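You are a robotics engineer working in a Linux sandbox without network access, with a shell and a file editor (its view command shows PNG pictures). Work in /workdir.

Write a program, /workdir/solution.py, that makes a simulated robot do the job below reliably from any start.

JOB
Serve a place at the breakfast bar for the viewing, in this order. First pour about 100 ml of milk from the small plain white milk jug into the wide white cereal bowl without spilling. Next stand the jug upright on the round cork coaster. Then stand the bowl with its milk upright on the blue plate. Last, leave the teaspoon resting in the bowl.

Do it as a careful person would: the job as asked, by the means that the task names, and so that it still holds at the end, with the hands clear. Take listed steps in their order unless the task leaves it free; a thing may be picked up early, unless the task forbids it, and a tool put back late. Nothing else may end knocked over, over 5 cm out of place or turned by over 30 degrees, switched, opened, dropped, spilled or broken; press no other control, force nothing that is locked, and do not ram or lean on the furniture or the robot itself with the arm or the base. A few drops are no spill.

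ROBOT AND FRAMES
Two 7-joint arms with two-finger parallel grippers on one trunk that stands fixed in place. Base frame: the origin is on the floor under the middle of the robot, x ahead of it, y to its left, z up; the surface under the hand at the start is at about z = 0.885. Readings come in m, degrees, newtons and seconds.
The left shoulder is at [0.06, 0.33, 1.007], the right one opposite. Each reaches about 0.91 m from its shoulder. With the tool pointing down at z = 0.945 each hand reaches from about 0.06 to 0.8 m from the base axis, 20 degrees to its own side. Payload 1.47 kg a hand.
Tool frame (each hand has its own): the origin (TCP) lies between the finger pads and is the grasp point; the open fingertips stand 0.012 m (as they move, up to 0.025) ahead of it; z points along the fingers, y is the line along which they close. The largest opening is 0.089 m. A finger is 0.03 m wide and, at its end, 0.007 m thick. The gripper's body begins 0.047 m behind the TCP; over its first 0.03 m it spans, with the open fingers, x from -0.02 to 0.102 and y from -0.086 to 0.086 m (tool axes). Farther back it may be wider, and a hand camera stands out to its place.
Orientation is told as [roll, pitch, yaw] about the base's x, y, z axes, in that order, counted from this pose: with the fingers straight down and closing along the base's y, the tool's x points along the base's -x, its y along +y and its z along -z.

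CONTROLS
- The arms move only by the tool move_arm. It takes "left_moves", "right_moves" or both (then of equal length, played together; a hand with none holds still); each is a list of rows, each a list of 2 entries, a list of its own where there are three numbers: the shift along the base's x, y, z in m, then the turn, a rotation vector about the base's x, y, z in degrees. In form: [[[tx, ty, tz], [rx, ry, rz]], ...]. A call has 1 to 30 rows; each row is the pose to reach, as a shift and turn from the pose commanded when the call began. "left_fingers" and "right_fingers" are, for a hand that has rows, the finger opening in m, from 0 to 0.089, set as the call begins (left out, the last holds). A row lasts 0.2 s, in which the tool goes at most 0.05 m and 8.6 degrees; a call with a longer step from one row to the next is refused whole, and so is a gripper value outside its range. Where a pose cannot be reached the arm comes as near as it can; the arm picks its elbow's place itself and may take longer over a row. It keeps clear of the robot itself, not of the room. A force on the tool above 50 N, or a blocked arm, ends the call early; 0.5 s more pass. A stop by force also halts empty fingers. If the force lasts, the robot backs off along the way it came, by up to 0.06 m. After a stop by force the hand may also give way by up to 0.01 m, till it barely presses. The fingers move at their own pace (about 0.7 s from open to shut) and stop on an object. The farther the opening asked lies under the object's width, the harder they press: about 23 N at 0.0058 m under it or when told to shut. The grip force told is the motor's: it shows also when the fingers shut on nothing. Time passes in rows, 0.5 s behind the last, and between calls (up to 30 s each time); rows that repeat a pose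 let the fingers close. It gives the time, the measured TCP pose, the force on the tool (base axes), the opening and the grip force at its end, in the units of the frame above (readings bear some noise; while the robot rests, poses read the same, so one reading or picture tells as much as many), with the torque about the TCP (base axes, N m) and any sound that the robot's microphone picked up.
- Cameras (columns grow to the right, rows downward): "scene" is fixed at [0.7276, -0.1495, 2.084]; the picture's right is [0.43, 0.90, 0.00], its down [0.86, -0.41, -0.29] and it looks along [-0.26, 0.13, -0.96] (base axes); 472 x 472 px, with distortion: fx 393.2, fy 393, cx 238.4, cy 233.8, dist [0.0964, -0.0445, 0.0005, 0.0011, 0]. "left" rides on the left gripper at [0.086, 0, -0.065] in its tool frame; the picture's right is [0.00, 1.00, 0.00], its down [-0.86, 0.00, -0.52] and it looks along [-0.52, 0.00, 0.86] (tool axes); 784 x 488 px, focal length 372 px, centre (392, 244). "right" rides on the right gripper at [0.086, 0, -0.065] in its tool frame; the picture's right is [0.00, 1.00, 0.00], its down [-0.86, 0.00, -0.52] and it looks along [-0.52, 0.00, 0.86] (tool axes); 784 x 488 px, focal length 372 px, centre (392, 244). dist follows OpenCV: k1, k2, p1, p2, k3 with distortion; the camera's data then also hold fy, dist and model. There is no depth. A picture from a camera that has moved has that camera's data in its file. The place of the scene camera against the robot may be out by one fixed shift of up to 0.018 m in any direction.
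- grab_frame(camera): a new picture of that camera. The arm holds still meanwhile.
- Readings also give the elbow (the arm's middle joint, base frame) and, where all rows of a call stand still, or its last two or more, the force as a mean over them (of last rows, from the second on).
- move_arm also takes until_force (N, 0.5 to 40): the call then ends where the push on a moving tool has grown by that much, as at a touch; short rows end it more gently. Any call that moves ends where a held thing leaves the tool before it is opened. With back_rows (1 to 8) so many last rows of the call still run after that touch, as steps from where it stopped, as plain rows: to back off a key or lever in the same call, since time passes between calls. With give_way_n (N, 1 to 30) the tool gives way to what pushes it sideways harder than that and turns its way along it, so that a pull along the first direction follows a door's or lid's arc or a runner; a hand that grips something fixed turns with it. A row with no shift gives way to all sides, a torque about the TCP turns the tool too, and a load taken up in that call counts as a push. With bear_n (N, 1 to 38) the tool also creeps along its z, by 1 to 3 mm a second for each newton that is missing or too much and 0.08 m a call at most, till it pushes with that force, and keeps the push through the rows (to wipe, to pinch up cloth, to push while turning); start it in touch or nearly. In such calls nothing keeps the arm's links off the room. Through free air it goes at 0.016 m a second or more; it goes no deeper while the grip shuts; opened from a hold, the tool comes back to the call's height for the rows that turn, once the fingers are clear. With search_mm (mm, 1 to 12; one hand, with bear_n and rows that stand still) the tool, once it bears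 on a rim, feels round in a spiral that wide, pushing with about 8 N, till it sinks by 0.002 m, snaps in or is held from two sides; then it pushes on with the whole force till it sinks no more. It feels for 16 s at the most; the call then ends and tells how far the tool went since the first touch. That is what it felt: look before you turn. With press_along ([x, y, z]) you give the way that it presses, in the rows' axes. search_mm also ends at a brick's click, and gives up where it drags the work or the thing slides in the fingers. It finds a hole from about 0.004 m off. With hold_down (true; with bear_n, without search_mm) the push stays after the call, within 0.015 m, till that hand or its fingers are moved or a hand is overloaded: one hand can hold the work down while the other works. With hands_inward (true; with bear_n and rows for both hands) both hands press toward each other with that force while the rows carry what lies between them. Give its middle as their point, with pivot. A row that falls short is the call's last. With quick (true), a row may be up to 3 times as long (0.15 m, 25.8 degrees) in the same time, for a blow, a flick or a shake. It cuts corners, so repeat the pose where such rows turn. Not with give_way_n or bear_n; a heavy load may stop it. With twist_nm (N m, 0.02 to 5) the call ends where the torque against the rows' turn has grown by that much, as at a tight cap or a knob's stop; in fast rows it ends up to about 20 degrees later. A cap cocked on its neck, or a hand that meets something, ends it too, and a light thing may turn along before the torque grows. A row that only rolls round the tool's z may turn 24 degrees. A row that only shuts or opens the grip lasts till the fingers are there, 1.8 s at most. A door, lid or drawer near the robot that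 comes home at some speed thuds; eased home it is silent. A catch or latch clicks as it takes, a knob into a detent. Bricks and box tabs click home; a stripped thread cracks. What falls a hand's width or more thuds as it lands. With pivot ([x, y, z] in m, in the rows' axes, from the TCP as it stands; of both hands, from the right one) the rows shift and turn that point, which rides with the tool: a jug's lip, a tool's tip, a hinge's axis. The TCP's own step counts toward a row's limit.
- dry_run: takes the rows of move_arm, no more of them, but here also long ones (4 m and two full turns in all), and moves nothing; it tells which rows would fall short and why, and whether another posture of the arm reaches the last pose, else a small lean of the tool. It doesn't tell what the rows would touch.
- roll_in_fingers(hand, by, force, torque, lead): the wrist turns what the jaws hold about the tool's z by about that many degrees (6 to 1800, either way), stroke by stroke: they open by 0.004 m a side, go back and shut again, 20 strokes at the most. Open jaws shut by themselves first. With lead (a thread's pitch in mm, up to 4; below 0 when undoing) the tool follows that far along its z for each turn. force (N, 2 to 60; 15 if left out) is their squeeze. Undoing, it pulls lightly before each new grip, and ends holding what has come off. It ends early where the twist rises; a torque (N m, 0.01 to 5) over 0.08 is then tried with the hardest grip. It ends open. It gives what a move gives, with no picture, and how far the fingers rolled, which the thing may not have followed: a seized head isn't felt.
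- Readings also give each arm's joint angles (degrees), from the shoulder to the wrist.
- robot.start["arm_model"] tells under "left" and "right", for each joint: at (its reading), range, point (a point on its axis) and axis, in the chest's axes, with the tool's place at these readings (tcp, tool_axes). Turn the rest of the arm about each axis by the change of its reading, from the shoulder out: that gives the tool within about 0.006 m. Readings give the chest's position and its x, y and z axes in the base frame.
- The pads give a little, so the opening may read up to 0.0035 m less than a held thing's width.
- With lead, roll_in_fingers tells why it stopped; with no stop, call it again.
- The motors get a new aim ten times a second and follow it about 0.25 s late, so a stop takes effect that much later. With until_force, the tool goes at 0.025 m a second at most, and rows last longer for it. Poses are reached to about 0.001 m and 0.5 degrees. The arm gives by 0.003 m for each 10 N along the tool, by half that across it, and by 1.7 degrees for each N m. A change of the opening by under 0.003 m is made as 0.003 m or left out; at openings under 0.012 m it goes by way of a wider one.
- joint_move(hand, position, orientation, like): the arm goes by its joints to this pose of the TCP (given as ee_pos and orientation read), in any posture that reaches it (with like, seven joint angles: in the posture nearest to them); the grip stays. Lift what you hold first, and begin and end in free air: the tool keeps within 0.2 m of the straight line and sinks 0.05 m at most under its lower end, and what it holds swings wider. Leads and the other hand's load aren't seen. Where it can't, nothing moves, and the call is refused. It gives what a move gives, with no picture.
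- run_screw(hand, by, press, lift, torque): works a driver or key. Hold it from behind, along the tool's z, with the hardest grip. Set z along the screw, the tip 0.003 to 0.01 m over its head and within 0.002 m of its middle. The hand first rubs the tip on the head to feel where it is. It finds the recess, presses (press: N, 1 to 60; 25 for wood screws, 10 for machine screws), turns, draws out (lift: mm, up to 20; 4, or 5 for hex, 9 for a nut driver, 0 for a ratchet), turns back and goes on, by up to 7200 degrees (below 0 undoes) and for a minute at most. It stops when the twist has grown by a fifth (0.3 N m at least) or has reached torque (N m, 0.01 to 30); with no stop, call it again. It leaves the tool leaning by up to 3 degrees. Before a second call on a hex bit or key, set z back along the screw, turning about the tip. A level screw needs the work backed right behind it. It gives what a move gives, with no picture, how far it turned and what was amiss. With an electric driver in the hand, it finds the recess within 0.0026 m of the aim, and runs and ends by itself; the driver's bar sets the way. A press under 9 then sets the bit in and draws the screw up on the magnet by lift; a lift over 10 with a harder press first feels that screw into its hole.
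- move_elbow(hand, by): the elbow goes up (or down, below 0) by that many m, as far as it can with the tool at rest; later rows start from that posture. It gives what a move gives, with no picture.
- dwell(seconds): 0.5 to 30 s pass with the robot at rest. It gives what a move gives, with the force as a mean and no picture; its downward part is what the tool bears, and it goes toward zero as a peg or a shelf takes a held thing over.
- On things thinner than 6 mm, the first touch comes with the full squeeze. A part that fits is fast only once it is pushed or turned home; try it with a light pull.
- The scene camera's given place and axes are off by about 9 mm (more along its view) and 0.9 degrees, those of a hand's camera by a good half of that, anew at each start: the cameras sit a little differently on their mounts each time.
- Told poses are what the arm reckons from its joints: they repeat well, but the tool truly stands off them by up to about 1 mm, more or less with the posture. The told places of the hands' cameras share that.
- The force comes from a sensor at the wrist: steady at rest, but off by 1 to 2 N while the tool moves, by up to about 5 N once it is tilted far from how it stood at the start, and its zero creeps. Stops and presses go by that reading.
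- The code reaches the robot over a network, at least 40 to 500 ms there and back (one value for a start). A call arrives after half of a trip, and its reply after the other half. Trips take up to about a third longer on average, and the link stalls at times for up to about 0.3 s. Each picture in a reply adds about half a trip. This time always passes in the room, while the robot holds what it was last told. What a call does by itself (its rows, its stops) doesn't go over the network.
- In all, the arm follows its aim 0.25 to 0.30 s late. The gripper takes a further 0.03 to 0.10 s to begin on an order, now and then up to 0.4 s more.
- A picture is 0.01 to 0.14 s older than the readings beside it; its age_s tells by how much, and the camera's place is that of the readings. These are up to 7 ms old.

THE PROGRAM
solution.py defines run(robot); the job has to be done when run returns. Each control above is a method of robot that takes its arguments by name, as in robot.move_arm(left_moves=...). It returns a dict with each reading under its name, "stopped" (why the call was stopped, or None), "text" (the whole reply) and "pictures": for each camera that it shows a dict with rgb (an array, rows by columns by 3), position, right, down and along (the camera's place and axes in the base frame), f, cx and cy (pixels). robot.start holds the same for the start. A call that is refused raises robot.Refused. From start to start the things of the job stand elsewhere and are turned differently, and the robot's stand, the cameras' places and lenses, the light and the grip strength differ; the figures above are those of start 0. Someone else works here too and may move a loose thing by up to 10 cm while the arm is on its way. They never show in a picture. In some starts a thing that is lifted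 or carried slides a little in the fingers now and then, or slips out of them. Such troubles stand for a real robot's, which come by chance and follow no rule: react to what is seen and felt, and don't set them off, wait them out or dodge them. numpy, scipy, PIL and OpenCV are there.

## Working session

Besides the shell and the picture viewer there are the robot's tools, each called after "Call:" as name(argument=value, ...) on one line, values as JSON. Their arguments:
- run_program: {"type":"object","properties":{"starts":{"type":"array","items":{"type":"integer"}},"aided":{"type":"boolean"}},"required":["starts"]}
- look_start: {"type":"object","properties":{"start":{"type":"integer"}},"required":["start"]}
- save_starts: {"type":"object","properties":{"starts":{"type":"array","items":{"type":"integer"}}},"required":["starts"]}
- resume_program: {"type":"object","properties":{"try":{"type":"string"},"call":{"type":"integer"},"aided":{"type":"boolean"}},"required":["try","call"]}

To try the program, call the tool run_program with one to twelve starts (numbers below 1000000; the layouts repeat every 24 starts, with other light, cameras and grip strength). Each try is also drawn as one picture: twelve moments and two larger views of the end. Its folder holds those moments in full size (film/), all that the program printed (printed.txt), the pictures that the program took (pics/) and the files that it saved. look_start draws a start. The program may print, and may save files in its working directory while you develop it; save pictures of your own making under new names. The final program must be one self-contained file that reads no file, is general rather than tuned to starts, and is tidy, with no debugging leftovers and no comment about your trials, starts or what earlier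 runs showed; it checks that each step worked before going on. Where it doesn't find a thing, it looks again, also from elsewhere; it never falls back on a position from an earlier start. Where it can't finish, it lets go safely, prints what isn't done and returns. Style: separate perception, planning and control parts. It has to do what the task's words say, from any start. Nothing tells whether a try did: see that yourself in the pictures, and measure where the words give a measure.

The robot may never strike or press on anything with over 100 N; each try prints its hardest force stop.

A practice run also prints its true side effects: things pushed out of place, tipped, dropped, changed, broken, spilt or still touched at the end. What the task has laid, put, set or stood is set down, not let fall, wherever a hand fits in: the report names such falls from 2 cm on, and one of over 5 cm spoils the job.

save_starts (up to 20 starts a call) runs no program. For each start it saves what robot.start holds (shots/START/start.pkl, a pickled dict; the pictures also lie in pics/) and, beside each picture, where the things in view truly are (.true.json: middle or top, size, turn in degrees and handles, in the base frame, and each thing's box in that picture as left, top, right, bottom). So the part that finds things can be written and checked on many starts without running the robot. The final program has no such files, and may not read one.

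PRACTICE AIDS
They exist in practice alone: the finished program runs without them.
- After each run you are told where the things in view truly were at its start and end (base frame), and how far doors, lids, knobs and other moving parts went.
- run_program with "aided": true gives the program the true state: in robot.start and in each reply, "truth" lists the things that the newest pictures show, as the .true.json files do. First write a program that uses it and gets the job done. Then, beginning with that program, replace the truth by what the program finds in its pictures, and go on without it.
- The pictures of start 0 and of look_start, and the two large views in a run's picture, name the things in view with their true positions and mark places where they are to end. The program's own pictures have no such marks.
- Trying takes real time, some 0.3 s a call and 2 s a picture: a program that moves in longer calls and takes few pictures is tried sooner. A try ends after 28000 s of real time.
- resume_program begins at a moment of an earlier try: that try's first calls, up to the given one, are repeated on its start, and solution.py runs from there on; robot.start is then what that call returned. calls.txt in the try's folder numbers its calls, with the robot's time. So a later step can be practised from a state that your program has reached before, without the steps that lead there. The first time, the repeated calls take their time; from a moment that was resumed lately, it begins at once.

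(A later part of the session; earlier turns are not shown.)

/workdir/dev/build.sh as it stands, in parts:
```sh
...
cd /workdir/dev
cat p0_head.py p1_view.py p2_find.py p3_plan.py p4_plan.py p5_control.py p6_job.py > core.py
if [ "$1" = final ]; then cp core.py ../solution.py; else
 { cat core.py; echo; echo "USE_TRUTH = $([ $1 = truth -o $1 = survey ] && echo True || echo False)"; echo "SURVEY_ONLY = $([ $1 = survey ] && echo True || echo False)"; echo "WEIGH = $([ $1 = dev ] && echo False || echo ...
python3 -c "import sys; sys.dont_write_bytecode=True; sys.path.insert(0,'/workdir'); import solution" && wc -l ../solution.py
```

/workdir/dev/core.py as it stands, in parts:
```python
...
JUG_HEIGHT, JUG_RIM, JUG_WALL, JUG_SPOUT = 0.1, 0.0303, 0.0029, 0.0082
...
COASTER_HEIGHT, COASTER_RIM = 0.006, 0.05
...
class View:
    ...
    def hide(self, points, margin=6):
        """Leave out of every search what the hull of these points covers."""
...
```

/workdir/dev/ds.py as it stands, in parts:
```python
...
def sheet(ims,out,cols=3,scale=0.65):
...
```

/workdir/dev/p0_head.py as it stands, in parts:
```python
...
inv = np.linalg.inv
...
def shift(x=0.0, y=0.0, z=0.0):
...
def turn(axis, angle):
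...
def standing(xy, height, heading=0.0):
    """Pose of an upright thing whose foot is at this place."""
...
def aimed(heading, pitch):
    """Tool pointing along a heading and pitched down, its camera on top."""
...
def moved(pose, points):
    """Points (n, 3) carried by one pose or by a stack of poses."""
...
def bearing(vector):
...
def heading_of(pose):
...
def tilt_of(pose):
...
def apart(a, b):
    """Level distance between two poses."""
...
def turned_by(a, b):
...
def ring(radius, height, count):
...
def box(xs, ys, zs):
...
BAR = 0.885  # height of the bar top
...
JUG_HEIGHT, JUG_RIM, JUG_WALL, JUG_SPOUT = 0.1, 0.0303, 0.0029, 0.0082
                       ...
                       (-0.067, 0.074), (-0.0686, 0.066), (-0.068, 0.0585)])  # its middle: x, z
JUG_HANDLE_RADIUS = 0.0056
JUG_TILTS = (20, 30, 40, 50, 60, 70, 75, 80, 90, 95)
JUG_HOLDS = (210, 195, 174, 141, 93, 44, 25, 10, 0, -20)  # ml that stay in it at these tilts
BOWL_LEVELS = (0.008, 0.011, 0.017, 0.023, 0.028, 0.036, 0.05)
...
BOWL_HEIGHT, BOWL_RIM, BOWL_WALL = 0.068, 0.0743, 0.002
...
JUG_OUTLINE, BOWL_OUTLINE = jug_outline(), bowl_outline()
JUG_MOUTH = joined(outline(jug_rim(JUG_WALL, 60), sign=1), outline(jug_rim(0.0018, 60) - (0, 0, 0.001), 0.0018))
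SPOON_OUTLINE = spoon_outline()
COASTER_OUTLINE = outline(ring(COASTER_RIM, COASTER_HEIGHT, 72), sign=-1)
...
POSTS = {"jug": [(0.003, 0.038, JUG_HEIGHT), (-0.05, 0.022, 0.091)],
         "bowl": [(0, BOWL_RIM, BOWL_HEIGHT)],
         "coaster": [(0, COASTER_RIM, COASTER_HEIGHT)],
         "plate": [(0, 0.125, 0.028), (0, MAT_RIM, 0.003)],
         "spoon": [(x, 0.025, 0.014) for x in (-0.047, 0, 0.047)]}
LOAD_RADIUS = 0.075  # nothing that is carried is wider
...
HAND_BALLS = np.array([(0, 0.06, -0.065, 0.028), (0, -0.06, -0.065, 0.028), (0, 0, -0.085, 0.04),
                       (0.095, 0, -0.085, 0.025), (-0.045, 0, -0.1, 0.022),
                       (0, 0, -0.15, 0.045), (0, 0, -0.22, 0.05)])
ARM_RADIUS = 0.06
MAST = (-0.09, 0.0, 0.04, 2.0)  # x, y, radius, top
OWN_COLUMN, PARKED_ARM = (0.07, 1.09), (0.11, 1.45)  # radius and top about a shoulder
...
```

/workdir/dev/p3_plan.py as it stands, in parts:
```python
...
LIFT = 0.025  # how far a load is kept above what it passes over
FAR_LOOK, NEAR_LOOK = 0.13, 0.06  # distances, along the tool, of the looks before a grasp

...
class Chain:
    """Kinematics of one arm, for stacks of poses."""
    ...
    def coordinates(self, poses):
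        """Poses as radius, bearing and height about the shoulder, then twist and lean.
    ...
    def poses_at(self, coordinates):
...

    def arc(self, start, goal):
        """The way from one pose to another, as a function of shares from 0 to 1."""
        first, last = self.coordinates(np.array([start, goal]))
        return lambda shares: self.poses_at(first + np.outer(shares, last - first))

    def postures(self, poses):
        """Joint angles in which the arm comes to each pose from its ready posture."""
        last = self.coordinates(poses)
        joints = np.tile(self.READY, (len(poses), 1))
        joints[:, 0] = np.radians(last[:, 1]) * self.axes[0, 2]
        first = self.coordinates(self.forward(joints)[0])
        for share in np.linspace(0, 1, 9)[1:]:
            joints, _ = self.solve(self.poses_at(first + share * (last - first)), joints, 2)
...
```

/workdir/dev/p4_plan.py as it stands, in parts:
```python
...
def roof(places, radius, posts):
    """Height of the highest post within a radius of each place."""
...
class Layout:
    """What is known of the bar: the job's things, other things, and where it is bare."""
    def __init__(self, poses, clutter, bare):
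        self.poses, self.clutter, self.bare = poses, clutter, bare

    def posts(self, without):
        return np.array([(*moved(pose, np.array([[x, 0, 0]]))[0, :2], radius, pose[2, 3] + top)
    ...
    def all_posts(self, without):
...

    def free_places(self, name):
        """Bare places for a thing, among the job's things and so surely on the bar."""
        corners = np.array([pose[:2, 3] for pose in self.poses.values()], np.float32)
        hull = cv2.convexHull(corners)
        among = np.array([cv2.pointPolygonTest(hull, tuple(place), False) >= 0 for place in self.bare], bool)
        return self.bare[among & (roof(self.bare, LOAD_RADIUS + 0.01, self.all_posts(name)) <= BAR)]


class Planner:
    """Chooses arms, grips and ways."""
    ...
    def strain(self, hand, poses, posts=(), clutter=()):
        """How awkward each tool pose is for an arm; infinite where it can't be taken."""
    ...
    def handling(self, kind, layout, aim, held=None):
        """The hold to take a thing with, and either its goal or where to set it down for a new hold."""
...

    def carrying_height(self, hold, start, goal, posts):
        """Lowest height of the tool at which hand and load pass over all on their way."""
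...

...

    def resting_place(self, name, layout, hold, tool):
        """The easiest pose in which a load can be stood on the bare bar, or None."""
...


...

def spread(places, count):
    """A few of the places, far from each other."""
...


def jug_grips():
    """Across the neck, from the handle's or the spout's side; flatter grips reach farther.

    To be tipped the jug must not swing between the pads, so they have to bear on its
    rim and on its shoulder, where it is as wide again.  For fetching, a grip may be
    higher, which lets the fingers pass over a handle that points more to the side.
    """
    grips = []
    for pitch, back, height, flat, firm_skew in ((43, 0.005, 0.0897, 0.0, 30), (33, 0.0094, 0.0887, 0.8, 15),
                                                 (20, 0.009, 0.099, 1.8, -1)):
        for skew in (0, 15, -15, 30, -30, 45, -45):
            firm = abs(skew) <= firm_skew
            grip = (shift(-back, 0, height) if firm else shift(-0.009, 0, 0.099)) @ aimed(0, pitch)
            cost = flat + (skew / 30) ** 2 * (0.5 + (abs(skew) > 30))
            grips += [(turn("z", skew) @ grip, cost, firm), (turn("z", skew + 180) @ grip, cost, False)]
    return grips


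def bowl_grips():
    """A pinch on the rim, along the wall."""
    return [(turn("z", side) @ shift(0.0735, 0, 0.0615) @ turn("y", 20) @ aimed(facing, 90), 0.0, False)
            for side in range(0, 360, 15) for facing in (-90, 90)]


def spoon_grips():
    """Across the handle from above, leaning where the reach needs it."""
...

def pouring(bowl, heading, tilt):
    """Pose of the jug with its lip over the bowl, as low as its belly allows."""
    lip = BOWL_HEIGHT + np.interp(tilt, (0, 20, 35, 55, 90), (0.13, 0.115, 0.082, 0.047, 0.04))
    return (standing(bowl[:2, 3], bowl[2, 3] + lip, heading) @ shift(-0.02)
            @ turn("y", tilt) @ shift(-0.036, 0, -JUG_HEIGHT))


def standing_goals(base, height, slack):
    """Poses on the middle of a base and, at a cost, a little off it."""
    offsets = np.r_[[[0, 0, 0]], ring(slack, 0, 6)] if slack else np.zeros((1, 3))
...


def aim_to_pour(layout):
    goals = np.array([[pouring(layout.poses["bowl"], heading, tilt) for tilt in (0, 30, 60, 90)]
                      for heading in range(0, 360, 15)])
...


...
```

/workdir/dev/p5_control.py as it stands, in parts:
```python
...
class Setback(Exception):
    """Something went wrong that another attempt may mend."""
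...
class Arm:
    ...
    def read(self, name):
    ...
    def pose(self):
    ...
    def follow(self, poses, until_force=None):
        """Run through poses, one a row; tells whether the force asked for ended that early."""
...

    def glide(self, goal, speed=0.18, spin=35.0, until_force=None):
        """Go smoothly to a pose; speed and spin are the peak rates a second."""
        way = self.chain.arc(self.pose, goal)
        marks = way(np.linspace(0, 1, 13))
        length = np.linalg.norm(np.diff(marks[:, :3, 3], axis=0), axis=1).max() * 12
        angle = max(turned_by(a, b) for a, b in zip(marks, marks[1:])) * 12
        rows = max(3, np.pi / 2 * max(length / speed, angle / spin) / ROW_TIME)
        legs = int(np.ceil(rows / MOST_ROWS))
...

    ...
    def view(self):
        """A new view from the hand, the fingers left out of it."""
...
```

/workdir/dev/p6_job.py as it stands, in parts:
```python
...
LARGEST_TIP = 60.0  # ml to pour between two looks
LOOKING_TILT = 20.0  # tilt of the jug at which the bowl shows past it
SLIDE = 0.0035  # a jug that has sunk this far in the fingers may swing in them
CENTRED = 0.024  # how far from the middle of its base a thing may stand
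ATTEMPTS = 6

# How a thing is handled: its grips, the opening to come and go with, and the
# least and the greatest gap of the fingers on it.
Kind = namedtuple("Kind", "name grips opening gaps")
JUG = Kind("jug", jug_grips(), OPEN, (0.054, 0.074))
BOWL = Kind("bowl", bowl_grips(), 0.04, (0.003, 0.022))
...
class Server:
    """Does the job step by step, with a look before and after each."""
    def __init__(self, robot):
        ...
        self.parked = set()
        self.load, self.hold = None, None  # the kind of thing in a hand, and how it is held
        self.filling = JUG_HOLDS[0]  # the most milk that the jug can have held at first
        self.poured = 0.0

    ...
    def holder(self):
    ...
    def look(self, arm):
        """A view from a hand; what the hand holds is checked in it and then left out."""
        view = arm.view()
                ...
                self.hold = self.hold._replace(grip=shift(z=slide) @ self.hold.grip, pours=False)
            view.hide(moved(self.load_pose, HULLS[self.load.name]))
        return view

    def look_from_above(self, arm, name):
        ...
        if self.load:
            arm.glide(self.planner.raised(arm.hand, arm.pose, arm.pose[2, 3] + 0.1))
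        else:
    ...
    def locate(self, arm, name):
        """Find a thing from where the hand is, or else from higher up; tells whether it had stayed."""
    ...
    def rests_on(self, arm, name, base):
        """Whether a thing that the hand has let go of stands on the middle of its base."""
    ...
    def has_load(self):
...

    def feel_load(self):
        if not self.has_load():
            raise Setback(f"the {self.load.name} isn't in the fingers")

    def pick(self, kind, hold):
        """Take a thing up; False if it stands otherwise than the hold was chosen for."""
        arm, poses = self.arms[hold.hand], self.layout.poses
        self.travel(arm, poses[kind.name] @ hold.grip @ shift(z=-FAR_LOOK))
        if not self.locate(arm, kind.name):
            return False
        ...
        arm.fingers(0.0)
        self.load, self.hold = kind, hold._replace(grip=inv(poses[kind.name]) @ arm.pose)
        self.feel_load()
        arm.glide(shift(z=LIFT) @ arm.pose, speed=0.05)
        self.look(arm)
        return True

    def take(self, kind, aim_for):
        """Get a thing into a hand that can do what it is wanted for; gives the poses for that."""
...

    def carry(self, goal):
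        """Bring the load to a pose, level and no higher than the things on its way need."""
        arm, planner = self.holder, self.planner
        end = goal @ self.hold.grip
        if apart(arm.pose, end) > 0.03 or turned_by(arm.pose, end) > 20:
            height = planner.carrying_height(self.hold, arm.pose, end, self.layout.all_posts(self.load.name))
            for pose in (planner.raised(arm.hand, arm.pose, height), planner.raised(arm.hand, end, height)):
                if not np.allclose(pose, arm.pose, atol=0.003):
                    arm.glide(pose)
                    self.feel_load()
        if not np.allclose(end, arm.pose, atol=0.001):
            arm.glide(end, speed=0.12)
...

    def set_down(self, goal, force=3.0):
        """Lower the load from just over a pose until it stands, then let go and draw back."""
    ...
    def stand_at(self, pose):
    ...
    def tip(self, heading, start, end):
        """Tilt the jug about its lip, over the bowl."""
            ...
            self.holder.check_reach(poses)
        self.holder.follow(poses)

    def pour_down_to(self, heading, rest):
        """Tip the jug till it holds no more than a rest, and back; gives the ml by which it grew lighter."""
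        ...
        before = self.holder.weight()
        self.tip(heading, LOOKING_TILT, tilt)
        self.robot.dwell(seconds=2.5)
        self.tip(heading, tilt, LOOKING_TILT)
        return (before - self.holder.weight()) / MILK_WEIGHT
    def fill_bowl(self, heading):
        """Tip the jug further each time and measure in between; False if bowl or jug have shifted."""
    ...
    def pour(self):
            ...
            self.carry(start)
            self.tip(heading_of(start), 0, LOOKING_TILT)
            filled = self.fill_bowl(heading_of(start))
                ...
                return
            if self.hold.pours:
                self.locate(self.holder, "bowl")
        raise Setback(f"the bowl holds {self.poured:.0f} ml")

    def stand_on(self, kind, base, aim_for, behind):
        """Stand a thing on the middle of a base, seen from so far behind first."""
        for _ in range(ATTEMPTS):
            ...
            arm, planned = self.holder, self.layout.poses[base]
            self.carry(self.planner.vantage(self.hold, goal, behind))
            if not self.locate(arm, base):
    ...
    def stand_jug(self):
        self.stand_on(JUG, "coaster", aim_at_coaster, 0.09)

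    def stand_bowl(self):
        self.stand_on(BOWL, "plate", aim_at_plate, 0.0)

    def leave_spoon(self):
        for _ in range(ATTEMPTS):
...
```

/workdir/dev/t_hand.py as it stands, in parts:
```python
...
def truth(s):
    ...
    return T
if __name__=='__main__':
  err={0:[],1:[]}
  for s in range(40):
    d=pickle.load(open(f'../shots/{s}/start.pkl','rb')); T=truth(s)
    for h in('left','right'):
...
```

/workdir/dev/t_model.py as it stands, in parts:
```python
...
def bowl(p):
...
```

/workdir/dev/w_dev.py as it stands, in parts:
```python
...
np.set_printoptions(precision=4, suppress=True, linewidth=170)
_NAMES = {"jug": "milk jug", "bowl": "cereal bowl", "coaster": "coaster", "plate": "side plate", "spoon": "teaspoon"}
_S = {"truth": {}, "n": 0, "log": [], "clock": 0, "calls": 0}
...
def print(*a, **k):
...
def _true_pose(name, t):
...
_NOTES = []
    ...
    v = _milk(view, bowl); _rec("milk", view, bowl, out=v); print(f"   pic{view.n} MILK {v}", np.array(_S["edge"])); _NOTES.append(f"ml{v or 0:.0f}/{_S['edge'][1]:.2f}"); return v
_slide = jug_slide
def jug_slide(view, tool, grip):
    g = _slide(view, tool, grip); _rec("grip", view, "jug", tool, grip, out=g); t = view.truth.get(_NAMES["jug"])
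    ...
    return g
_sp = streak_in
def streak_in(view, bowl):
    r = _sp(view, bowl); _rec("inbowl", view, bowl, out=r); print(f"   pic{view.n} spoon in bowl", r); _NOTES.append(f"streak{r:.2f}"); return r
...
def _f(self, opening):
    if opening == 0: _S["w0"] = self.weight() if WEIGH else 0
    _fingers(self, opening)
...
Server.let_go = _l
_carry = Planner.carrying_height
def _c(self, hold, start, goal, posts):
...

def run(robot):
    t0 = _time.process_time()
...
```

```bash
cd /workdir/dev; mkdir -p old; cp p?_*.py w_dev.py old/; python3 - <<'E'
def sub(f,a,b):
    s=open(f).read(); assert s.count(a)==1,(f,a,s.count(a)); open(f,'w').write(s.replace(a,b))
def between(f,a,b,new):
    s=open(f).read(); i=s.index(a); j=s.index(b,i); open(f,'w').write(s[:i]+new+s[j:])
between('p0_head.py','JUG_MOUTH =','SPOON_OUTLINE =','')
between('p2_find.py','def jug_slide(','def streak_in(','')
sub('p0_head.py','''JUG_HANDLE_RADIUS = 0.0056
''','''JUG_HANDLE_RADIUS = 0.0056
JUG_TAPER = 0.42  # how much narrower its shoulder gets for each unit of height
''')
sub('p0_head.py','''ARM_RADIUS = 0.06
''','''CAMERA = (0.086, 0, -0.065)  # where the hand's camera sits
ARM_RADIUS = 0.06
''')
between('p3_plan.py','    def arc(self','    def postures(','''    def arc(self, *poses):
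        """The way through some poses, as a function of shares from 0 to 1."""
        marks = self.coordinates(np.array(poses))
        steps = np.linalg.norm(np.diff(marks, axis=0) * (1, 0.008, 1, 0.004, 0.004, 0.004), axis=1)
        at = np.r_[0, np.cumsum(steps + 1e-9)]
        return lambda shares: self.poses_at(
            np.transpose([np.interp(shares * at[-1], at, column) for column in marks.T]))

''')
between('p4_plan.py','    def carrying_height(','    def resting_place(','''    def low_way(self, name, layout, hold, start, goal):
        """Tool poses that take a load to a goal, round or just over the things between."""
        shares, posts = np.linspace(0, 1, 33), layout.all_posts(name)
        direct = self.chains[hold.hand].arc(start, goal)(shares)
        bows = [(0, 0, 0)] + [bow for size in (0.05, 0.1, 0.16, 0.23) for bow in ring(size, 0, 8)]
        ways = np.repeat(direct[None], len(bows), 0)
        ways[..., :3, 3] += np.sin(np.pi * shares)[:, None] ** 0.8 * np.array(bows)[:, None]
        costs = []
        for way in ways:
            load, balls = way @ inv(hold.grip), moved(way, HAND_BALLS[:, :3])
            floor = np.max([roof((load @ shift(x))[:, :3, 3], radius + MARGIN, posts)
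                            for x, radius, _ in POSTS[name]], axis=0)
            for_hand = roof(balls, ARM_RADIUS, posts) + HAND_BALLS[:, 3] + 0.01 - balls[..., 2]
            lowest = way[:, 2, 3] + np.maximum(floor + LIFT - load[:, 2, 3], for_hand.max(axis=1))
            steps = np.linalg.norm(np.diff(way[:, :2, 3], axis=0, prepend=way[:1, :2, 3]), axis=1)
            along = np.cumsum(steps)
            heights = np.r_[start[2, 3], lowest[1:-1], goal[2, 3]]
            slopes_down = np.maximum(heights, lowest) - np.abs(along[:, None] - along)
            way[:, 2, 3] = slopes_down.max(axis=1)
            drop = way[:, 2, 3] - hold.grip[2, 3] - BAR
            costs.append(steps @ (1 + (drop / LIFT) ** 2 + 10 * layout.beyond(load[:, :2, 3])))
        costs = costs + np.minimum(self.strain(hold.hand, ways[:, ::4]).max(axis=1), 100)
        return [*ways[costs.argmin()], goal]

    def vantage(self, hold, goal, hidden):
        """Pose of a load from which the hand's camera sees a goal past its rim (radius, height)."""
        ahead = hold.grip[:3, 2] * (1, 1, 0) / np.linalg.norm(hold.grip[:2, 2])
        camera = moved(hold.grip, np.array([CAMERA]))[0]
        radius, height = hidden
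        shadow = camera @ ahead + (radius - camera @ ahead) * (camera[2] + LIFT) / (camera[2] - height)
        return goal @ shift(*-(shadow + 0.04) * ahead) @ shift(z=LIFT)

''')
between('p4_plan.py','def jug_grips(','def bowl_grips(','''def jug_grips():
    """Across the jug, from the handle's or the spout's side; flatter grips reach farther.

    To be tipped it is held steeply and deep, near its centre of weight, where it neither
    swings nor soon slides out.  For fetching it may be held by the neck, which lets the
    fingers pass over the handle.
    """
    grips = []
    for skew in (0, 15, -15, 30, -30):
        for pitch, height, cost in ((58, 0.067, 0.0), (50, 0.072, 0.4)):
            grip = turn("z", skew) @ shift(-0.002, 0, height) @ aimed(0, pitch)
            grips.append((grip, cost + 0.5 * (skew / 30) ** 2, True))
    for skew in (0, 15, -15, 30, -30, 45, -45):
        for pitch, cost in ((43, 0.5), (33, 1.0), (20, 2.0)):
            grip = shift(-0.009, 0, 0.099) @ aimed(0, pitch)
            cost += (skew / 30) ** 2 * (0.5 + (abs(skew) > 30))
            grips += [(turn("z", skew + side) @ grip, cost, False) for side in (0, 180)]
    return grips


''')
between('p4_plan.py','def pouring(','def standing_goals(','''def pouring(bowl, heading, tilt):
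    """Pose of the jug: upright it is beside the bowl, which shows past it; tipped, its lip is low over it."""
    behind, height = (np.interp(tilt, (0, 30, 55, 90), values)
                      for values in ((0.08, 0.035, 0.022, 0.02), (0.115, 0.1, 0.058, 0.04)))
    return (standing(bowl[:2, 3], bowl[2, 3] + BOWL_HEIGHT + height, heading) @ shift(-behind)
            @ turn("y", tilt) @ shift(-0.036, 0, -JUG_HEIGHT))


''')
sub('p4_plan.py','(0, 30, 60, 90)]','(0, 30, 60, 85)]')
sub('p3_plan.py','''FAR_LOOK, NEAR''','''MARGIN = 0.03  # and how far to the side of what it passes by
FAR_LOOK, NEAR''')
sub('p4_plan.py','''    def free_places(self, name):
        """Bare places for a thing, among the job's things and so surely on the bar."""
        corners = np.array([pose[:2, 3] for pose in self.poses.values()], np.float32)
        hull = cv2.convexHull(corners)
        among = np.array([cv2.pointPolygonTest(hull, tuple(place), False) >= 0 for place in self.bare], bool)
        return self.bare[among & (roof(self.bare, LOAD_RADIUS + 0.01, self.all_posts(name)) <= BAR)]
''','''    def beyond(self, places):
        """How far places lie outside the part that is surely on the bar: that among the job's things."""
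        return np.array([max(-cv2.pointPolygonTest(self.among, tuple(place), True), 0) for place in places])

    def free_places(self, name):
        """Bare places for a thing."""
        free = roof(self.bare, LOAD_RADIUS + 0.01, self.all_posts(name)) <= BAR
        return self.bare[free & (self.beyond(self.bare) == 0)]
''')
sub('p4_plan.py','''        self.poses, self.clutter, self.bare = poses, clutter, bare
''','''        self.poses, self.clutter, self.bare = poses, clutter, bare
        self.among = cv2.convexHull(np.array([pose[:2, 3] for pose in poses.values()], np.float32))
''')
sub('p5_control.py','''    def glide(self, goal, speed=0.18, spin=35.0, until_force=None):
        """Go smoothly to a pose; speed and spin are the peak rates a second."""
        way = self.chain.arc(self.pose, goal)
        marks = way(np.linspace(0, 1, 13))
        length = np.linalg.norm(np.diff(marks[:, :3, 3], axis=0), axis=1).max() * 12
        angle = max(turned_by(a, b) for a, b in zip(marks, marks[1:])) * 12
''','''    def glide(self, *poses, speed=0.18, spin=35.0, until_force=None):
        """Go smoothly through poses; speed and spin are the peak rates a second."""
        way = self.chain.arc(self.pose, *poses)
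        marks = way(np.linspace(0, 1, 17))
        length = np.linalg.norm(np.diff(marks[:, :3, 3], axis=0), axis=1).max() * 16
        angle = max(turned_by(a, b) for a, b in zip(marks, marks[1:])) * 16
''')
f='p6_job.py'
between(f,'LOOKING_TILT =','CENTRED =','POURING_GAP = 0.0645  # at a smaller gap the jug hangs so low in the fingers that it would swing\n')
between(f,'            slide = jug_slide','            view.hide(moved(self.load_pose','')
sub(f,'what the hand holds is checked in it and then left out','with what the hand holds left out')
sub(f,'''    def feel_load(self):
        if not self.has_load():
            raise Setback(f"the {self.load.name} isn't in the fingers")
''','''    def feel_load(self):
        """Make sure of the load; the fingers close a little where the jug slides down between them."""
        if not self.has_load():
            raise Setback(f"the {self.load.name} isn't in the fingers")
        if self.load is JUG:
            slide, self.gap = (self.gap - self.holder.gap) / JUG_TAPER, self.holder.gap
            self.hold = self.hold._replace(grip=shift(z=slide) @ self.hold.grip,
                                           pours=self.hold.pours and self.gap > POURING_GAP)
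''')
sub(f,'''        self.load, self.hold = kind, hold._replace(grip=inv(poses[kind.name]) @ arm.pose)
''','''        self.load, self.hold, self.gap = kind, hold._replace(grip=inv(poses[kind.name]) @ arm.pose), arm.gap
''')
sub(f,'''        arm.glide(shift(z=LIFT) @ arm.pose, speed=0.05)
        self.look(arm)
''','''        arm.glide(shift(z=LIFT) @ arm.pose, speed=LIFTING_SPEED)
        self.feel_load()
''')
sub(f,'''and how it is held
''','''and how it is held
        self.gap = None  # of the fingers on it
''')
sub(f,'''ATTEMPTS = 6
''','''LIFTING_SPEED, CARRYING_SPEED = 0.04, 0.12
ATTEMPTS = 6
''')
between(f,'    def carry(self','    def set_down(','''    def carry(self, goal):
        """Bring the load to a pose: level, gently, and nowhere higher than it has to be."""
        arm, end = self.holder, goal @ self.hold.grip
        if apart(arm.pose, end) > 0.02 or turned_by(arm.pose, end) > 15:
            way = self.planner.low_way(self.load.name, self.layout, self.hold, arm.pose, end)
            arm.glide(*way, speed=CARRYING_SPEED)
        elif not np.allclose(end, arm.pose, atol=0.001):
            arm.glide(end, speed=LIFTING_SPEED)
        self.feel_load()

''')
sub(f,"arm.pose[2, 3] + 0.1))","arm.pose[2, 3] + 0.08), speed=LIFTING_SPEED)")
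sub(f,'self.tip(heading, LOOKING_TILT, tilt)','self.tip(heading, 0, tilt)')
sub(f,'self.tip(heading, tilt, LOOKING_TILT)','self.tip(heading, tilt, 0)')
sub(f,'''        self.holder.follow(poses)
''','''        self.holder.follow(poses)
        self.feel_load()
''')
between(f,'            self.tip(heading_of(start), 0, LOOKING_TILT)','            if self.hold.pours:\n                self.locate','''            if self.fill_bowl(heading_of(start)):
                return
''')
sub(f,'''    def stand_on(self, kind, base, aim_for, behind):
        """Stand a thing on the middle of a base, seen from so far behind first."""''','''    def stand_on(self, kind, base, aim_for, rim):
        """Stand a thing on the middle of a base, which is first seen past the thing's rim."""''')
sub(f,'self.planner.vantage(self.hold, goal, behind)','self.planner.vantage(self.hold, goal, rim) if rim else above')
sub(f,'aim_at_coaster, 0.09)','aim_at_coaster, (0.04, JUG_HEIGHT))')
sub(f,'aim_at_plate, 0.0)','aim_at_plate, None)')
f='w_dev.py'
between(f,'_slide = jug_slide','_sp = streak_in','''_feel = Server.feel_load
def _fl(self):
    g = _S.get("gap"); _feel(self); _S["gap"] = (self.load.name, self.holder.gap)
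    if g and g[0] == self.load.name and abs(g[1] - self.holder.gap) > 0.0005:
        print(f"   [{_S['calls']}] GAP {g} -> {self.holder.gap}"); _NOTES.append(f"gap-{g[0]}{g[1]*1000:.1f}>{self.holder.gap*1000:.1f}")
Server.feel_load = _fl
_look = Server.look
def _lk(self, arm):
    v = _look(self, arm)
    t = self.load and v.truth.get(_NAMES[self.load.name])
    if t: print(f"   pic{v.n} held {self.load.name} tilt {t['tilt']}/{tilt_of(self.load_pose):.0f} off {((_true_pose(self.load.name, t) - self.load_pose)[:3,3]*1000).round(0)} gap {arm.gap}")
    return v
Server.look = _lk
''')
sub(f,'if opening == 0: _S["w0"]','_S.pop("gap", None)\n    if opening == 0: _S["w0"]')
between(f,'_carry = Planner.carrying_height','def run(robot)','''_carry = Planner.low_way
def _c(self, name, layout, hold, start, goal):
    w = _carry(self, name, layout, hold, start, goal); P = (np.array(w) @ inv(hold.grip))[:, :3, 3]
    print(f"   [{_S['calls']}] way {np.linalg.norm(np.diff(P,axis=0),axis=1).sum():.2f}/{apart(start,goal):.2f} foot mm", ((P[::3,2]-BAR)*1000).round().astype(int)); return w
Planner.low_way = _c


''')
E
./build.sh dev; grep -h "plate:\|coaster:" ../runs/011_start5[4679]/detail.txt | grep -v "pic[1-4] " | cut -c1-120
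cat > t_plan.py <<'E'
from ds import *
from util import truth
Kind=namedtuple('Kind','name grips')
K={'jug':Kind('jug',jug_grips()),'bowl':Kind('bowl',bowl_grips()),'spoon':Kind('spoon',spoon_grips())}
def true_layout(s,rng=None):
    T=truth(s); j=T['milk jug']
    P={'jug':standing(j['centre'],BAR,j['yaw']+180)@shift(.0175),'bowl':standing(T['cereal bowl']['centre'],BAR),'coaster':standing(T['coaster']['centre'],BAR),'plate':standing(T['side plate']['centre'],BAR),'spoon':standing(T['teaspoon']['centre'],BAR,T['teaspoon']['yaw'])}
    F=standing(T['side plate']['centre'],0,T['side plate']['yaw']+90)
    cl=[(*moved(F,np.array([[.31+x,.34+y,0]]))[0,:2],.028,BAR+min(.14,.06+1.5*min(.12-abs(x),.18-abs(y)))) for x in np.linspace(-.11,.11,6) for y in np.linspace(-.17,.17,9)]
    return Layout(P,np.array(cl),box(np.arange(.2,1,.02),np.arange(-.6,.8,.02),[0])[:,:2])
def desc(p,pl):
    if p is None: return 'NONE'
    g=p.hold.grip; z=g[:3,2]
    return f"{p.hold.hand[0]}(p{-np.degrees(np.arcsin(z[2])):.0f},{bearing(z):.0f})"+(f"stop" if p.stopover is not None else f"g{p.goal}")
def chain_of(pl,L,name,aimf,held=None,at=None,ways=None):
    o=''
    for _ in range(4):
        aim=aimf(L); p=pl.handling(K[name],L,aim,held); o+=desc(p,pl)
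        if p is None: return o,None,None
        a=at if held else shift(z=LIFT)@L.poses[name]
        b=shift(z=LIFT)@p.stopover if p.stopover is not None else aim.goals[p.goal,0 if aim.pouring else 1]
        w=np.array(pl.low_way(name,L,p.hold,a@p.hold.grip,b@p.hold.grip)); F=(w@inv(p.hold.grip))[:,:3,3]; st=pl.strain(p.hold.hand,w).max()
        d=np.linalg.norm(np.diff(F,axis=0),axis=1); o+=f"[{d.sum():.2f} high{d[F[1:,2]>BAR+.06].sum():.2f} s{st:.1f}] "; ways.append(F)
        if p.stopover is None:
            if not aim.pouring: L.poses[name]=aim.goals[p.goal,0]
            return o,p.hold,b
        L.poses[name]=p.stopover; held=None
    return o+'LOOP',None,None
if __name__=='__main__':
  ims=[]
  for s in map(int,sys.argv[2:]):
    d=pickle.load(open(f'../shots/{s}/start.pkl','rb')); pl=Planner({h:Chain(d,h) for h in('left','right')}); L=true_layout(s); t0=time.time(); W=[]
    im=np.full((260,330,3),255,np.uint8); px=lambda p:(int(190-p[1]*250),int(280-p[0]*250))
    for x,y,r,t in L.all_posts(None): cv2.circle(im,px((x,y)),int(r*250),(120,120,120),1)
    cv2.putText(im,str(s),(2,14),0,.5,(0,0,0),1)
    a,h,at=chain_of(pl,L,'jug',aim_to_pour,ways=W); b=chain_of(pl,L,'jug',aim_at_coaster,h,at,W)[0]; c=chain_of(pl,L,'bowl',aim_at_plate,ways=W)[0]; e=chain_of(pl,L,'spoon',aim_into_bowl,ways=W)[0]
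    for F in W:
        for p,q in zip(F,F[1:]): z=q[2]-BAR; cv2.line(im,px(p),px(q),(0,160,0) if z<.035 else (0,170,255) if z<.06 else (0,0,255),2)
    ims.append(im)
    print(s,'POUR',a,'|CO',b,'|BOWL',c,'|SP',e,f'{time.time()-t0:.0f}s',flush=True)
  sheet(ims,sys.argv[1],4,1.0)
E
grep -n "def truth" util.py t_hand.py; (python3 t_plan.py a.png $(seq 0 11) > /tmp/o1 2>&1 & python3 t_plan.py b.png $(seq 12 23) > /tmp/o2 2>&1; wait; cat /tmp/o1 /tmp/o2)
```

```text
1709 ../solution.py
   [86] pic19 coaster:  (0.8797,-0.0452,0.885) h0 s1.00 d11 err [-2.3 -2.2  0. ] 0
   [89] pic20 coaster: MISS (0.8684,-0.2345,0.885) h0 s-0.00 d190 err [ -13.6 -191.5    0. ] 0
   [97] pic21 coaster:  (0.8832,-0.0455,0.885) h0 s0.69 d4 err [ 1.2 -2.5  0. ] 0
   [119] pic27 plate:  (0.5013,0.1145,0.885) h0 s0.90 d8 err [ 1.3 -0.5  0. ] 0
   [121] pic28 plate:  (0.5011,0.1145,0.885) h0 s0.89 d0 err [ 1.1 -0.5  0. ] 0
   [130] pic29 plate:  (0.5015,0.1143,0.885) h0 s0.96 d0 err [ 1.5 -0.7  0. ] 0
   [59] pic14 coaster:  (0.7436,-0.0983,0.885) h0 s1.00 d4 err [-1.4  4.7  0. ] 0
   [62] pic15 coaster: MISS (0.5966,-0.2883,0.885) h0 s0.00 d240 err [-148.4 -185.3    0. ] 0
   [70] pic16 coaster:  (0.7464,-0.0999,0.885) h0 s0.72 d3 err [1.4 3.1 0. ] 0
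   [93] pic22 plate:  (0.3500,0.0651,0.885) h0 s0.99 d4 err [0.  0.1 0. ] 0
   [95] pic23 plate:  (0.3505,0.0652,0.885) h0 s0.83 d1 err [0.5 0.2 0. ] 0
   [104] pic24 plate:  (0.3495,0.0654,0.885) h0 s0.95 d1 err [-0.5  0.4  0. ] 0
   [237] pic45 coaster:  (0.8548,-0.1502,0.885) h0 s1.00 d3 err [-2.2 -1.2  0. ] 0
   [240] pic46 coaster: MISS (0.8639,-0.3391,0.885) h0 s0.00 d189 err [   6.9 -190.1    0. ] 0
   [248] pic47 coaster:  (0.8574,-0.1489,0.885) h0 s0.77 d3 err [0.4 0.1 0. ] 0
   [270] pic53 plate:  (0.3497,-0.0349,0.885) h0 s0.99 d3 err [-0.3  0.1  0. ] 0
   [272] pic54 plate:  (0.3493,-0.0355,0.885) h0 s0.89 d1 err [-0.7 -0.5  0. ] 0
   [281] pic55 plate:  (0.3492,-0.0351,0.885) h0 s0.99 d0 err [-0.8 -0.1  0. ] 0
   [84] pic19 coaster:  (0.6542,-0.2908,0.885) h0 s1.00 d3 err [-2.8  0.2  0. ] 0
   [87] pic20 coaster: MISS (0.6233,-0.4794,0.885) h0 s0.00 d191 err [ -33.7 -188.4    0. ] 0
   [96] pic21 coaster:  (0.6576,-0.2910,0.885) h0 s0.73 d3 err [0.6 0.  0. ] 0
   [118] pic27 plate:  (0.3498,-0.1342,0.885) h0 s0.99 d0 err [-0.2  0.8  0. ] 0
   [120] pic28 plate:  (0.3494,-0.1346,0.885) h0 s0.98 d1 err [-0.6  0.4  0. ] 0
   [130] pic29 plate:  (0.3495,-0.1338,0.885) h0 s0.99 d1 err [-0.5  1.2  0. ] 0
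t_hand.py:5:def truth(s):
Traceback (most recent call last):
  File "/workdir/dev/t_plan.py", line 2, in <module>
    from util import truth
ImportError: cannot import name 'truth' from 'util' (/workdir/dev/util.py)
Traceback (most recent call last):
  File "/workdir/dev/t_plan.py", line 2, in <module>
    from util import truth
ImportError: cannot import name 'truth' from 'util' (/workdir/dev/util.py)
```

```bash
cd /workdir/dev; python3 - <<'E'
def sub(f,a,b):
    s=open(f).read(); assert s.count(a)==1,(f,a,s.count(a)); open(f,'w').write(s.replace(a,b))
def between(f,a,b,new):
    s=open(f).read(); i=s.index(a); j=s.index(b,i); open(f,'w').write(s[:i]+new+s[j:])
between('p6_job.py','    def stand_on(','    def leave_spoon(','''    def stand_on(self, kind, base, aim_for):
        """Stand a thing on the middle of a base."""
        for _ in range(ATTEMPTS):
            goal, above = self.take(kind, aim_for)
            arm, planned = self.holder, self.layout.poses[base]
            self.carry(drawn_back(above, self.hold.grip) if kind is JUG else above)
            if self.locate(arm, base):
                self.stand_at(shift(*(self.layout.poses[base] - planned)[:2, 3]) @ goal)
                if self.rests_on(arm, kind.name, base):
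                    return
        raise Setback(f"the {kind.name} isn't on the {base}")

    def stand_jug(self):
        self.stand_on(JUG, "coaster", aim_at_coaster)

    def stand_bowl(self):
        self.stand_on(BOWL, "plate", aim_at_plate)

''')
between('p4_plan.py','    def vantage(','    def resting_place(','')
sub('p4_plan.py','def spread(','''def drawn_back(jug, grip):
    """A pose of the held jug, drawn back so far that the hand's camera sees past it to what lay below."""
    ahead = grip[:3, 2] * (1, 1, 0) / np.linalg.norm(grip[:2, 2])
    camera = moved(grip, np.array([CAMERA]))[0]
    over_rim = JUG_RIM + JUG_SPOUT - camera @ ahead
    hidden = camera @ ahead + over_rim * (camera[2] + LIFT) / (camera[2] - JUG_HEIGHT)
    return jug @ shift(*-(hidden + 0.8 * COASTER_RIM) * ahead)


def spread(''')
E
sed -n 5,8p t_hand.py; sed -i 's/from util import truth/from t_hand import truth/' t_plan.py; (python3 t_plan.py a.png $(seq 0 11) > /tmp/o1 2>&1 & python3 t_plan.py b.png $(seq 12 23) > /tmp/o2 2>&1; wait; cat /tmp/o1 /tmp/o2)
```

```text
def truth(s):
    T={}
    for c in ['left','right','scene']:
        for t in json.load(open(f'../shots/{s}/pics/000_{c}.true.json'))['things']:
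0 POUR r(p58,0)g22[0.52 high0.10 s0.1]  |CO r(p58,0)stop[0.33 high0.07 s0.1] r(p33,0)g2[0.29 high0.00 s0.4]  |BOWL r(p70,-60)g3[0.45 high0.00 s0.0]  |SP l(p90,180)g10[0.48 high0.20 s0.1]  13s
1 POUR l(p43,0)stop[0.15 high0.00 s0.1] r(p58,0)g2[0.56 high0.24 s0.2]  |CO r(p58,0)g1[0.64 high0.09 s0.2]  |BOWL r(p70,75)g3[0.45 high0.00 s0.0]  |SP l(p90,180)g14[0.49 high0.18 s1.8]  10s
2 POUR r(p58,15)g22[0.46 high0.09 s0.2]  |CO r(p58,15)stop[0.37 high0.07 s0.1] r(p33,0)g1[0.35 high0.00 s0.5]  |BOWL r(p70,-60)g3[0.38 high0.00 s0.0]  |SP l(p90,180)g9[0.42 high0.23 s0.3]  13s
3 POUR r(p43,150)stop[0.16 high0.00 s0.4] r(p58,15)g23[0.40 high0.13 s0.3]  |CO r(p58,15)g23[0.54 high0.09 s0.1]  |BOWL r(p70,75)g2[0.31 high0.00 s0.0]  |SP l(p90,180)g9[0.55 high0.22 s0.3]  9s
4 POUR r(p33,150)stop[0.48 high0.00 s0.7] r(p58,0)g5[0.23 high0.12 s0.4]  |CO r(p58,0)g0[0.40 high0.09 s0.2]  |BOWL l(p70,-105)g1[0.39 high0.00 s0.0]  |SP l(p75,180)g11[0.37 high0.21 s0.0]  9s
5 POUR r(p50,30)g21[0.54 high0.09 s0.4]  |CO r(p50,30)g23[0.53 high0.09 s0.2]  |BOWL r(p70,-45)g2[0.31 high0.00 s0.0]  |SP l(p90,180)g9[0.45 high0.22 s0.2]  7s
6 POUR l(p33,150)stop[0.46 high0.00 s1.0] l(p43,180)stop[0.00 high0.00 s0.2] r(p58,-15)g4[0.62 high0.11 s0.6]  |CO r(p58,-15)stop[0.72 high0.07 s0.2] r(p33,0)g1[0.15 high0.00 s0.5]  |BOWL r(p70,-45)g1[0.40 high0.00 s0.0]  |SP l(p90,180)g10[0.56 high0.21 s0.5]  19s
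7 POUR l(p33,-150)stop[0.46 high0.04 sinf] r(p58,0)g2[0.46 high0.27 s0.3]  |CO r(p58,0)g0[0.62 high0.23 s0.9]  |BOWL l(p70,-120)g3[0.46 high0.00 s0.0]  |SP l(p75,0)g23[0.37 high0.21 s0.0]  9s
8 POUR l(p50,30)g15[0.32 high0.08 s0.3]  |CO l(p50,30)g20[0.23 high0.07 s0.3]  |BOWL r(p70,75)g3[0.33 high0.00 s0.0]  |SP l(p76,90)g9[0.56 high0.21 s0.3]  6s
9 POUR r(p50,15)g19[0.64 high0.14 s0.3]  |CO r(p50,15)g0[0.61 high0.04 s0.4]  |BOWL r(p70,45)g4[0.43 high0.00 s0.0]  |SP l(p90,180)g9[0.39 high0.23 s0.0]  7s
10 POUR r(p33,-150)stop[0.30 high0.00 s1.3] r(p58,-30)g4[0.52 high0.13 s0.6]  |CO r(p58,-30)g4[0.83 high0.07 s0.7]  |BOWL r(p70,75)g2[0.44 high0.00 s0.0]  |SP l(p90,180)g9[0.32 high0.22 s0.2]  9s
11 POUR r(p43,180)stop[0.69 high0.00 s0.5] r(p58,-15)g2[0.78 high0.35 s0.4]  |CO r(p58,-15)g1[0.71 high0.08 s0.3]  |BOWL r(p70,45)g3[0.37 high0.00 s0.0]  |SP l(p90,180)g8[0.55 high0.25 s0.1]  9s
12 POUR r(p58,0)g4[0.54 high0.09 s0.3]  |CO r(p58,0)g23[0.54 high0.08 s0.2]  |BOWL r(p70,-30)g0[0.33 high0.00 s0.0]  |SP l(p75,0)g20[0.35 high0.20 s0.1]  7s
13 POUR r(p50,30)g22[0.54 high0.09 s0.2]  |CO r(p50,30)g23[0.54 high0.11 s0.5]  |BOWL r(p70,75)g3[0.36 high0.00 s0.0]  |SP l(p90,180)g9[0.44 high0.22 s0.0]  6s
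14 POUR l(p43,-15)stop[0.13 high0.00 s0.1] r(p58,15)g19[0.41 high0.10 s0.3]  |CO r(p58,15)g0[0.33 high0.05 s0.3]  |BOWL r(p70,60)g3[0.49 high0.00 s0.0]  |SP l(p90,180)g9[0.56 high0.21 s0.1]  12s
15 POUR l(p43,180)stop[0.11 high0.00 s0.6] r(p50,0)g5[0.55 high0.09 s0.3]  |CO r(p50,0)g2[0.58 high0.08 s1.1]  |BOWL l(p70,15)g4[0.45 high0.00 s0.0]  |SP l(p90,180)g7[0.49 high0.23 s0.4]  10s
16 POUR l(p43,180)stop[0.30 high0.00 s0.2] r(p58,-15)g4[0.50 high0.13 s0.4]  |CO r(p58,-15)g2[0.62 high0.06 s0.3]  |BOWL r(p70,-45)g2[0.37 high0.00 s0.0]  |SP l(p75,0)g22[0.32 high0.19 s0.0]  10s
17 POUR l(p58,0)stop[0.13 high0.00 s0.1] r(p50,0)g6[0.68 high0.08 s0.3]  |CO r(p50,0)g1[0.65 high0.08 s1.5]  |BOWL l(p70,-120)g2[0.30 high0.00 s0.0]  |SP l(p75,0)g10[0.33 high0.22 s0.0]  10s
18 POUR r(p33,15)stop[0.55 high0.00 s0.7] r(p58,0)g2[0.78 high0.23 s0.2]  |CO r(p58,0)g1[0.50 high0.20 s0.1]  |BOWL r(p70,-60)g3[0.44 high0.00 s0.0]  |SP l(p90,180)g10[0.56 high0.20 s0.5]  10s
19 POUR r(p50,-30)g3[1.05 high0.10 s0.9]  |CO r(p50,-30)g2[0.71 high0.09 s0.4]  |BOWL r(p70,-120)g7[0.45 high0.00 s0.0]  |SP l(p90,180)g9[0.52 high0.22 s0.4]  6s
20 POUR l(p43,150)stop[0.40 high0.00 s0.8] r(p58,-30)g3[0.53 high0.21 s0.5]  |CO r(p58,-30)g2[0.53 high0.07 s0.2]  |BOWL r(p70,60)g3[0.40 high0.00 s0.0]  |SP l(p90,180)g9[0.43 high0.28 s0.0]  9s
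21 POUR l(p33,15)stop[0.55 high0.00 s0.4] r(p58,15)g18[0.24 high0.10 s0.3]  |CO r(p58,15)g23[0.62 high0.00 s0.4]  |BOWL r(p70,-105)g6[0.45 high0.00 s0.0]  |SP l(p90,180)g9[0.53 high0.22 s0.0]  10s
22 POUR r(p43,165)stop[0.16 high0.00 s0.4] r(p58,30)g22[0.48 high0.08 s0.8]  |CO r(p58,30)g22[0.56 high0.07 s0.2]  |BOWL r(p70,45)g4[0.44 high0.00 s0.0]  |SP l(p90,180)g10[0.44 high0.22 s0.2]  9s
23 POUR r(p20,-150)stop[0.31 high0.00 s1.9] l(p43,165)stop[0.24 high0.00 s0.5] r(p58,0)g1[0.27 high0.27 s0.2]  |CO r(p58,0)g23[0.67 high0.24 s0.1]  |BOWL l(p70,-120)g2[0.44 high0.00 s0.0]  |SP l(p70,-136)g10[0.39 high0.20 s0.1]  13s
```

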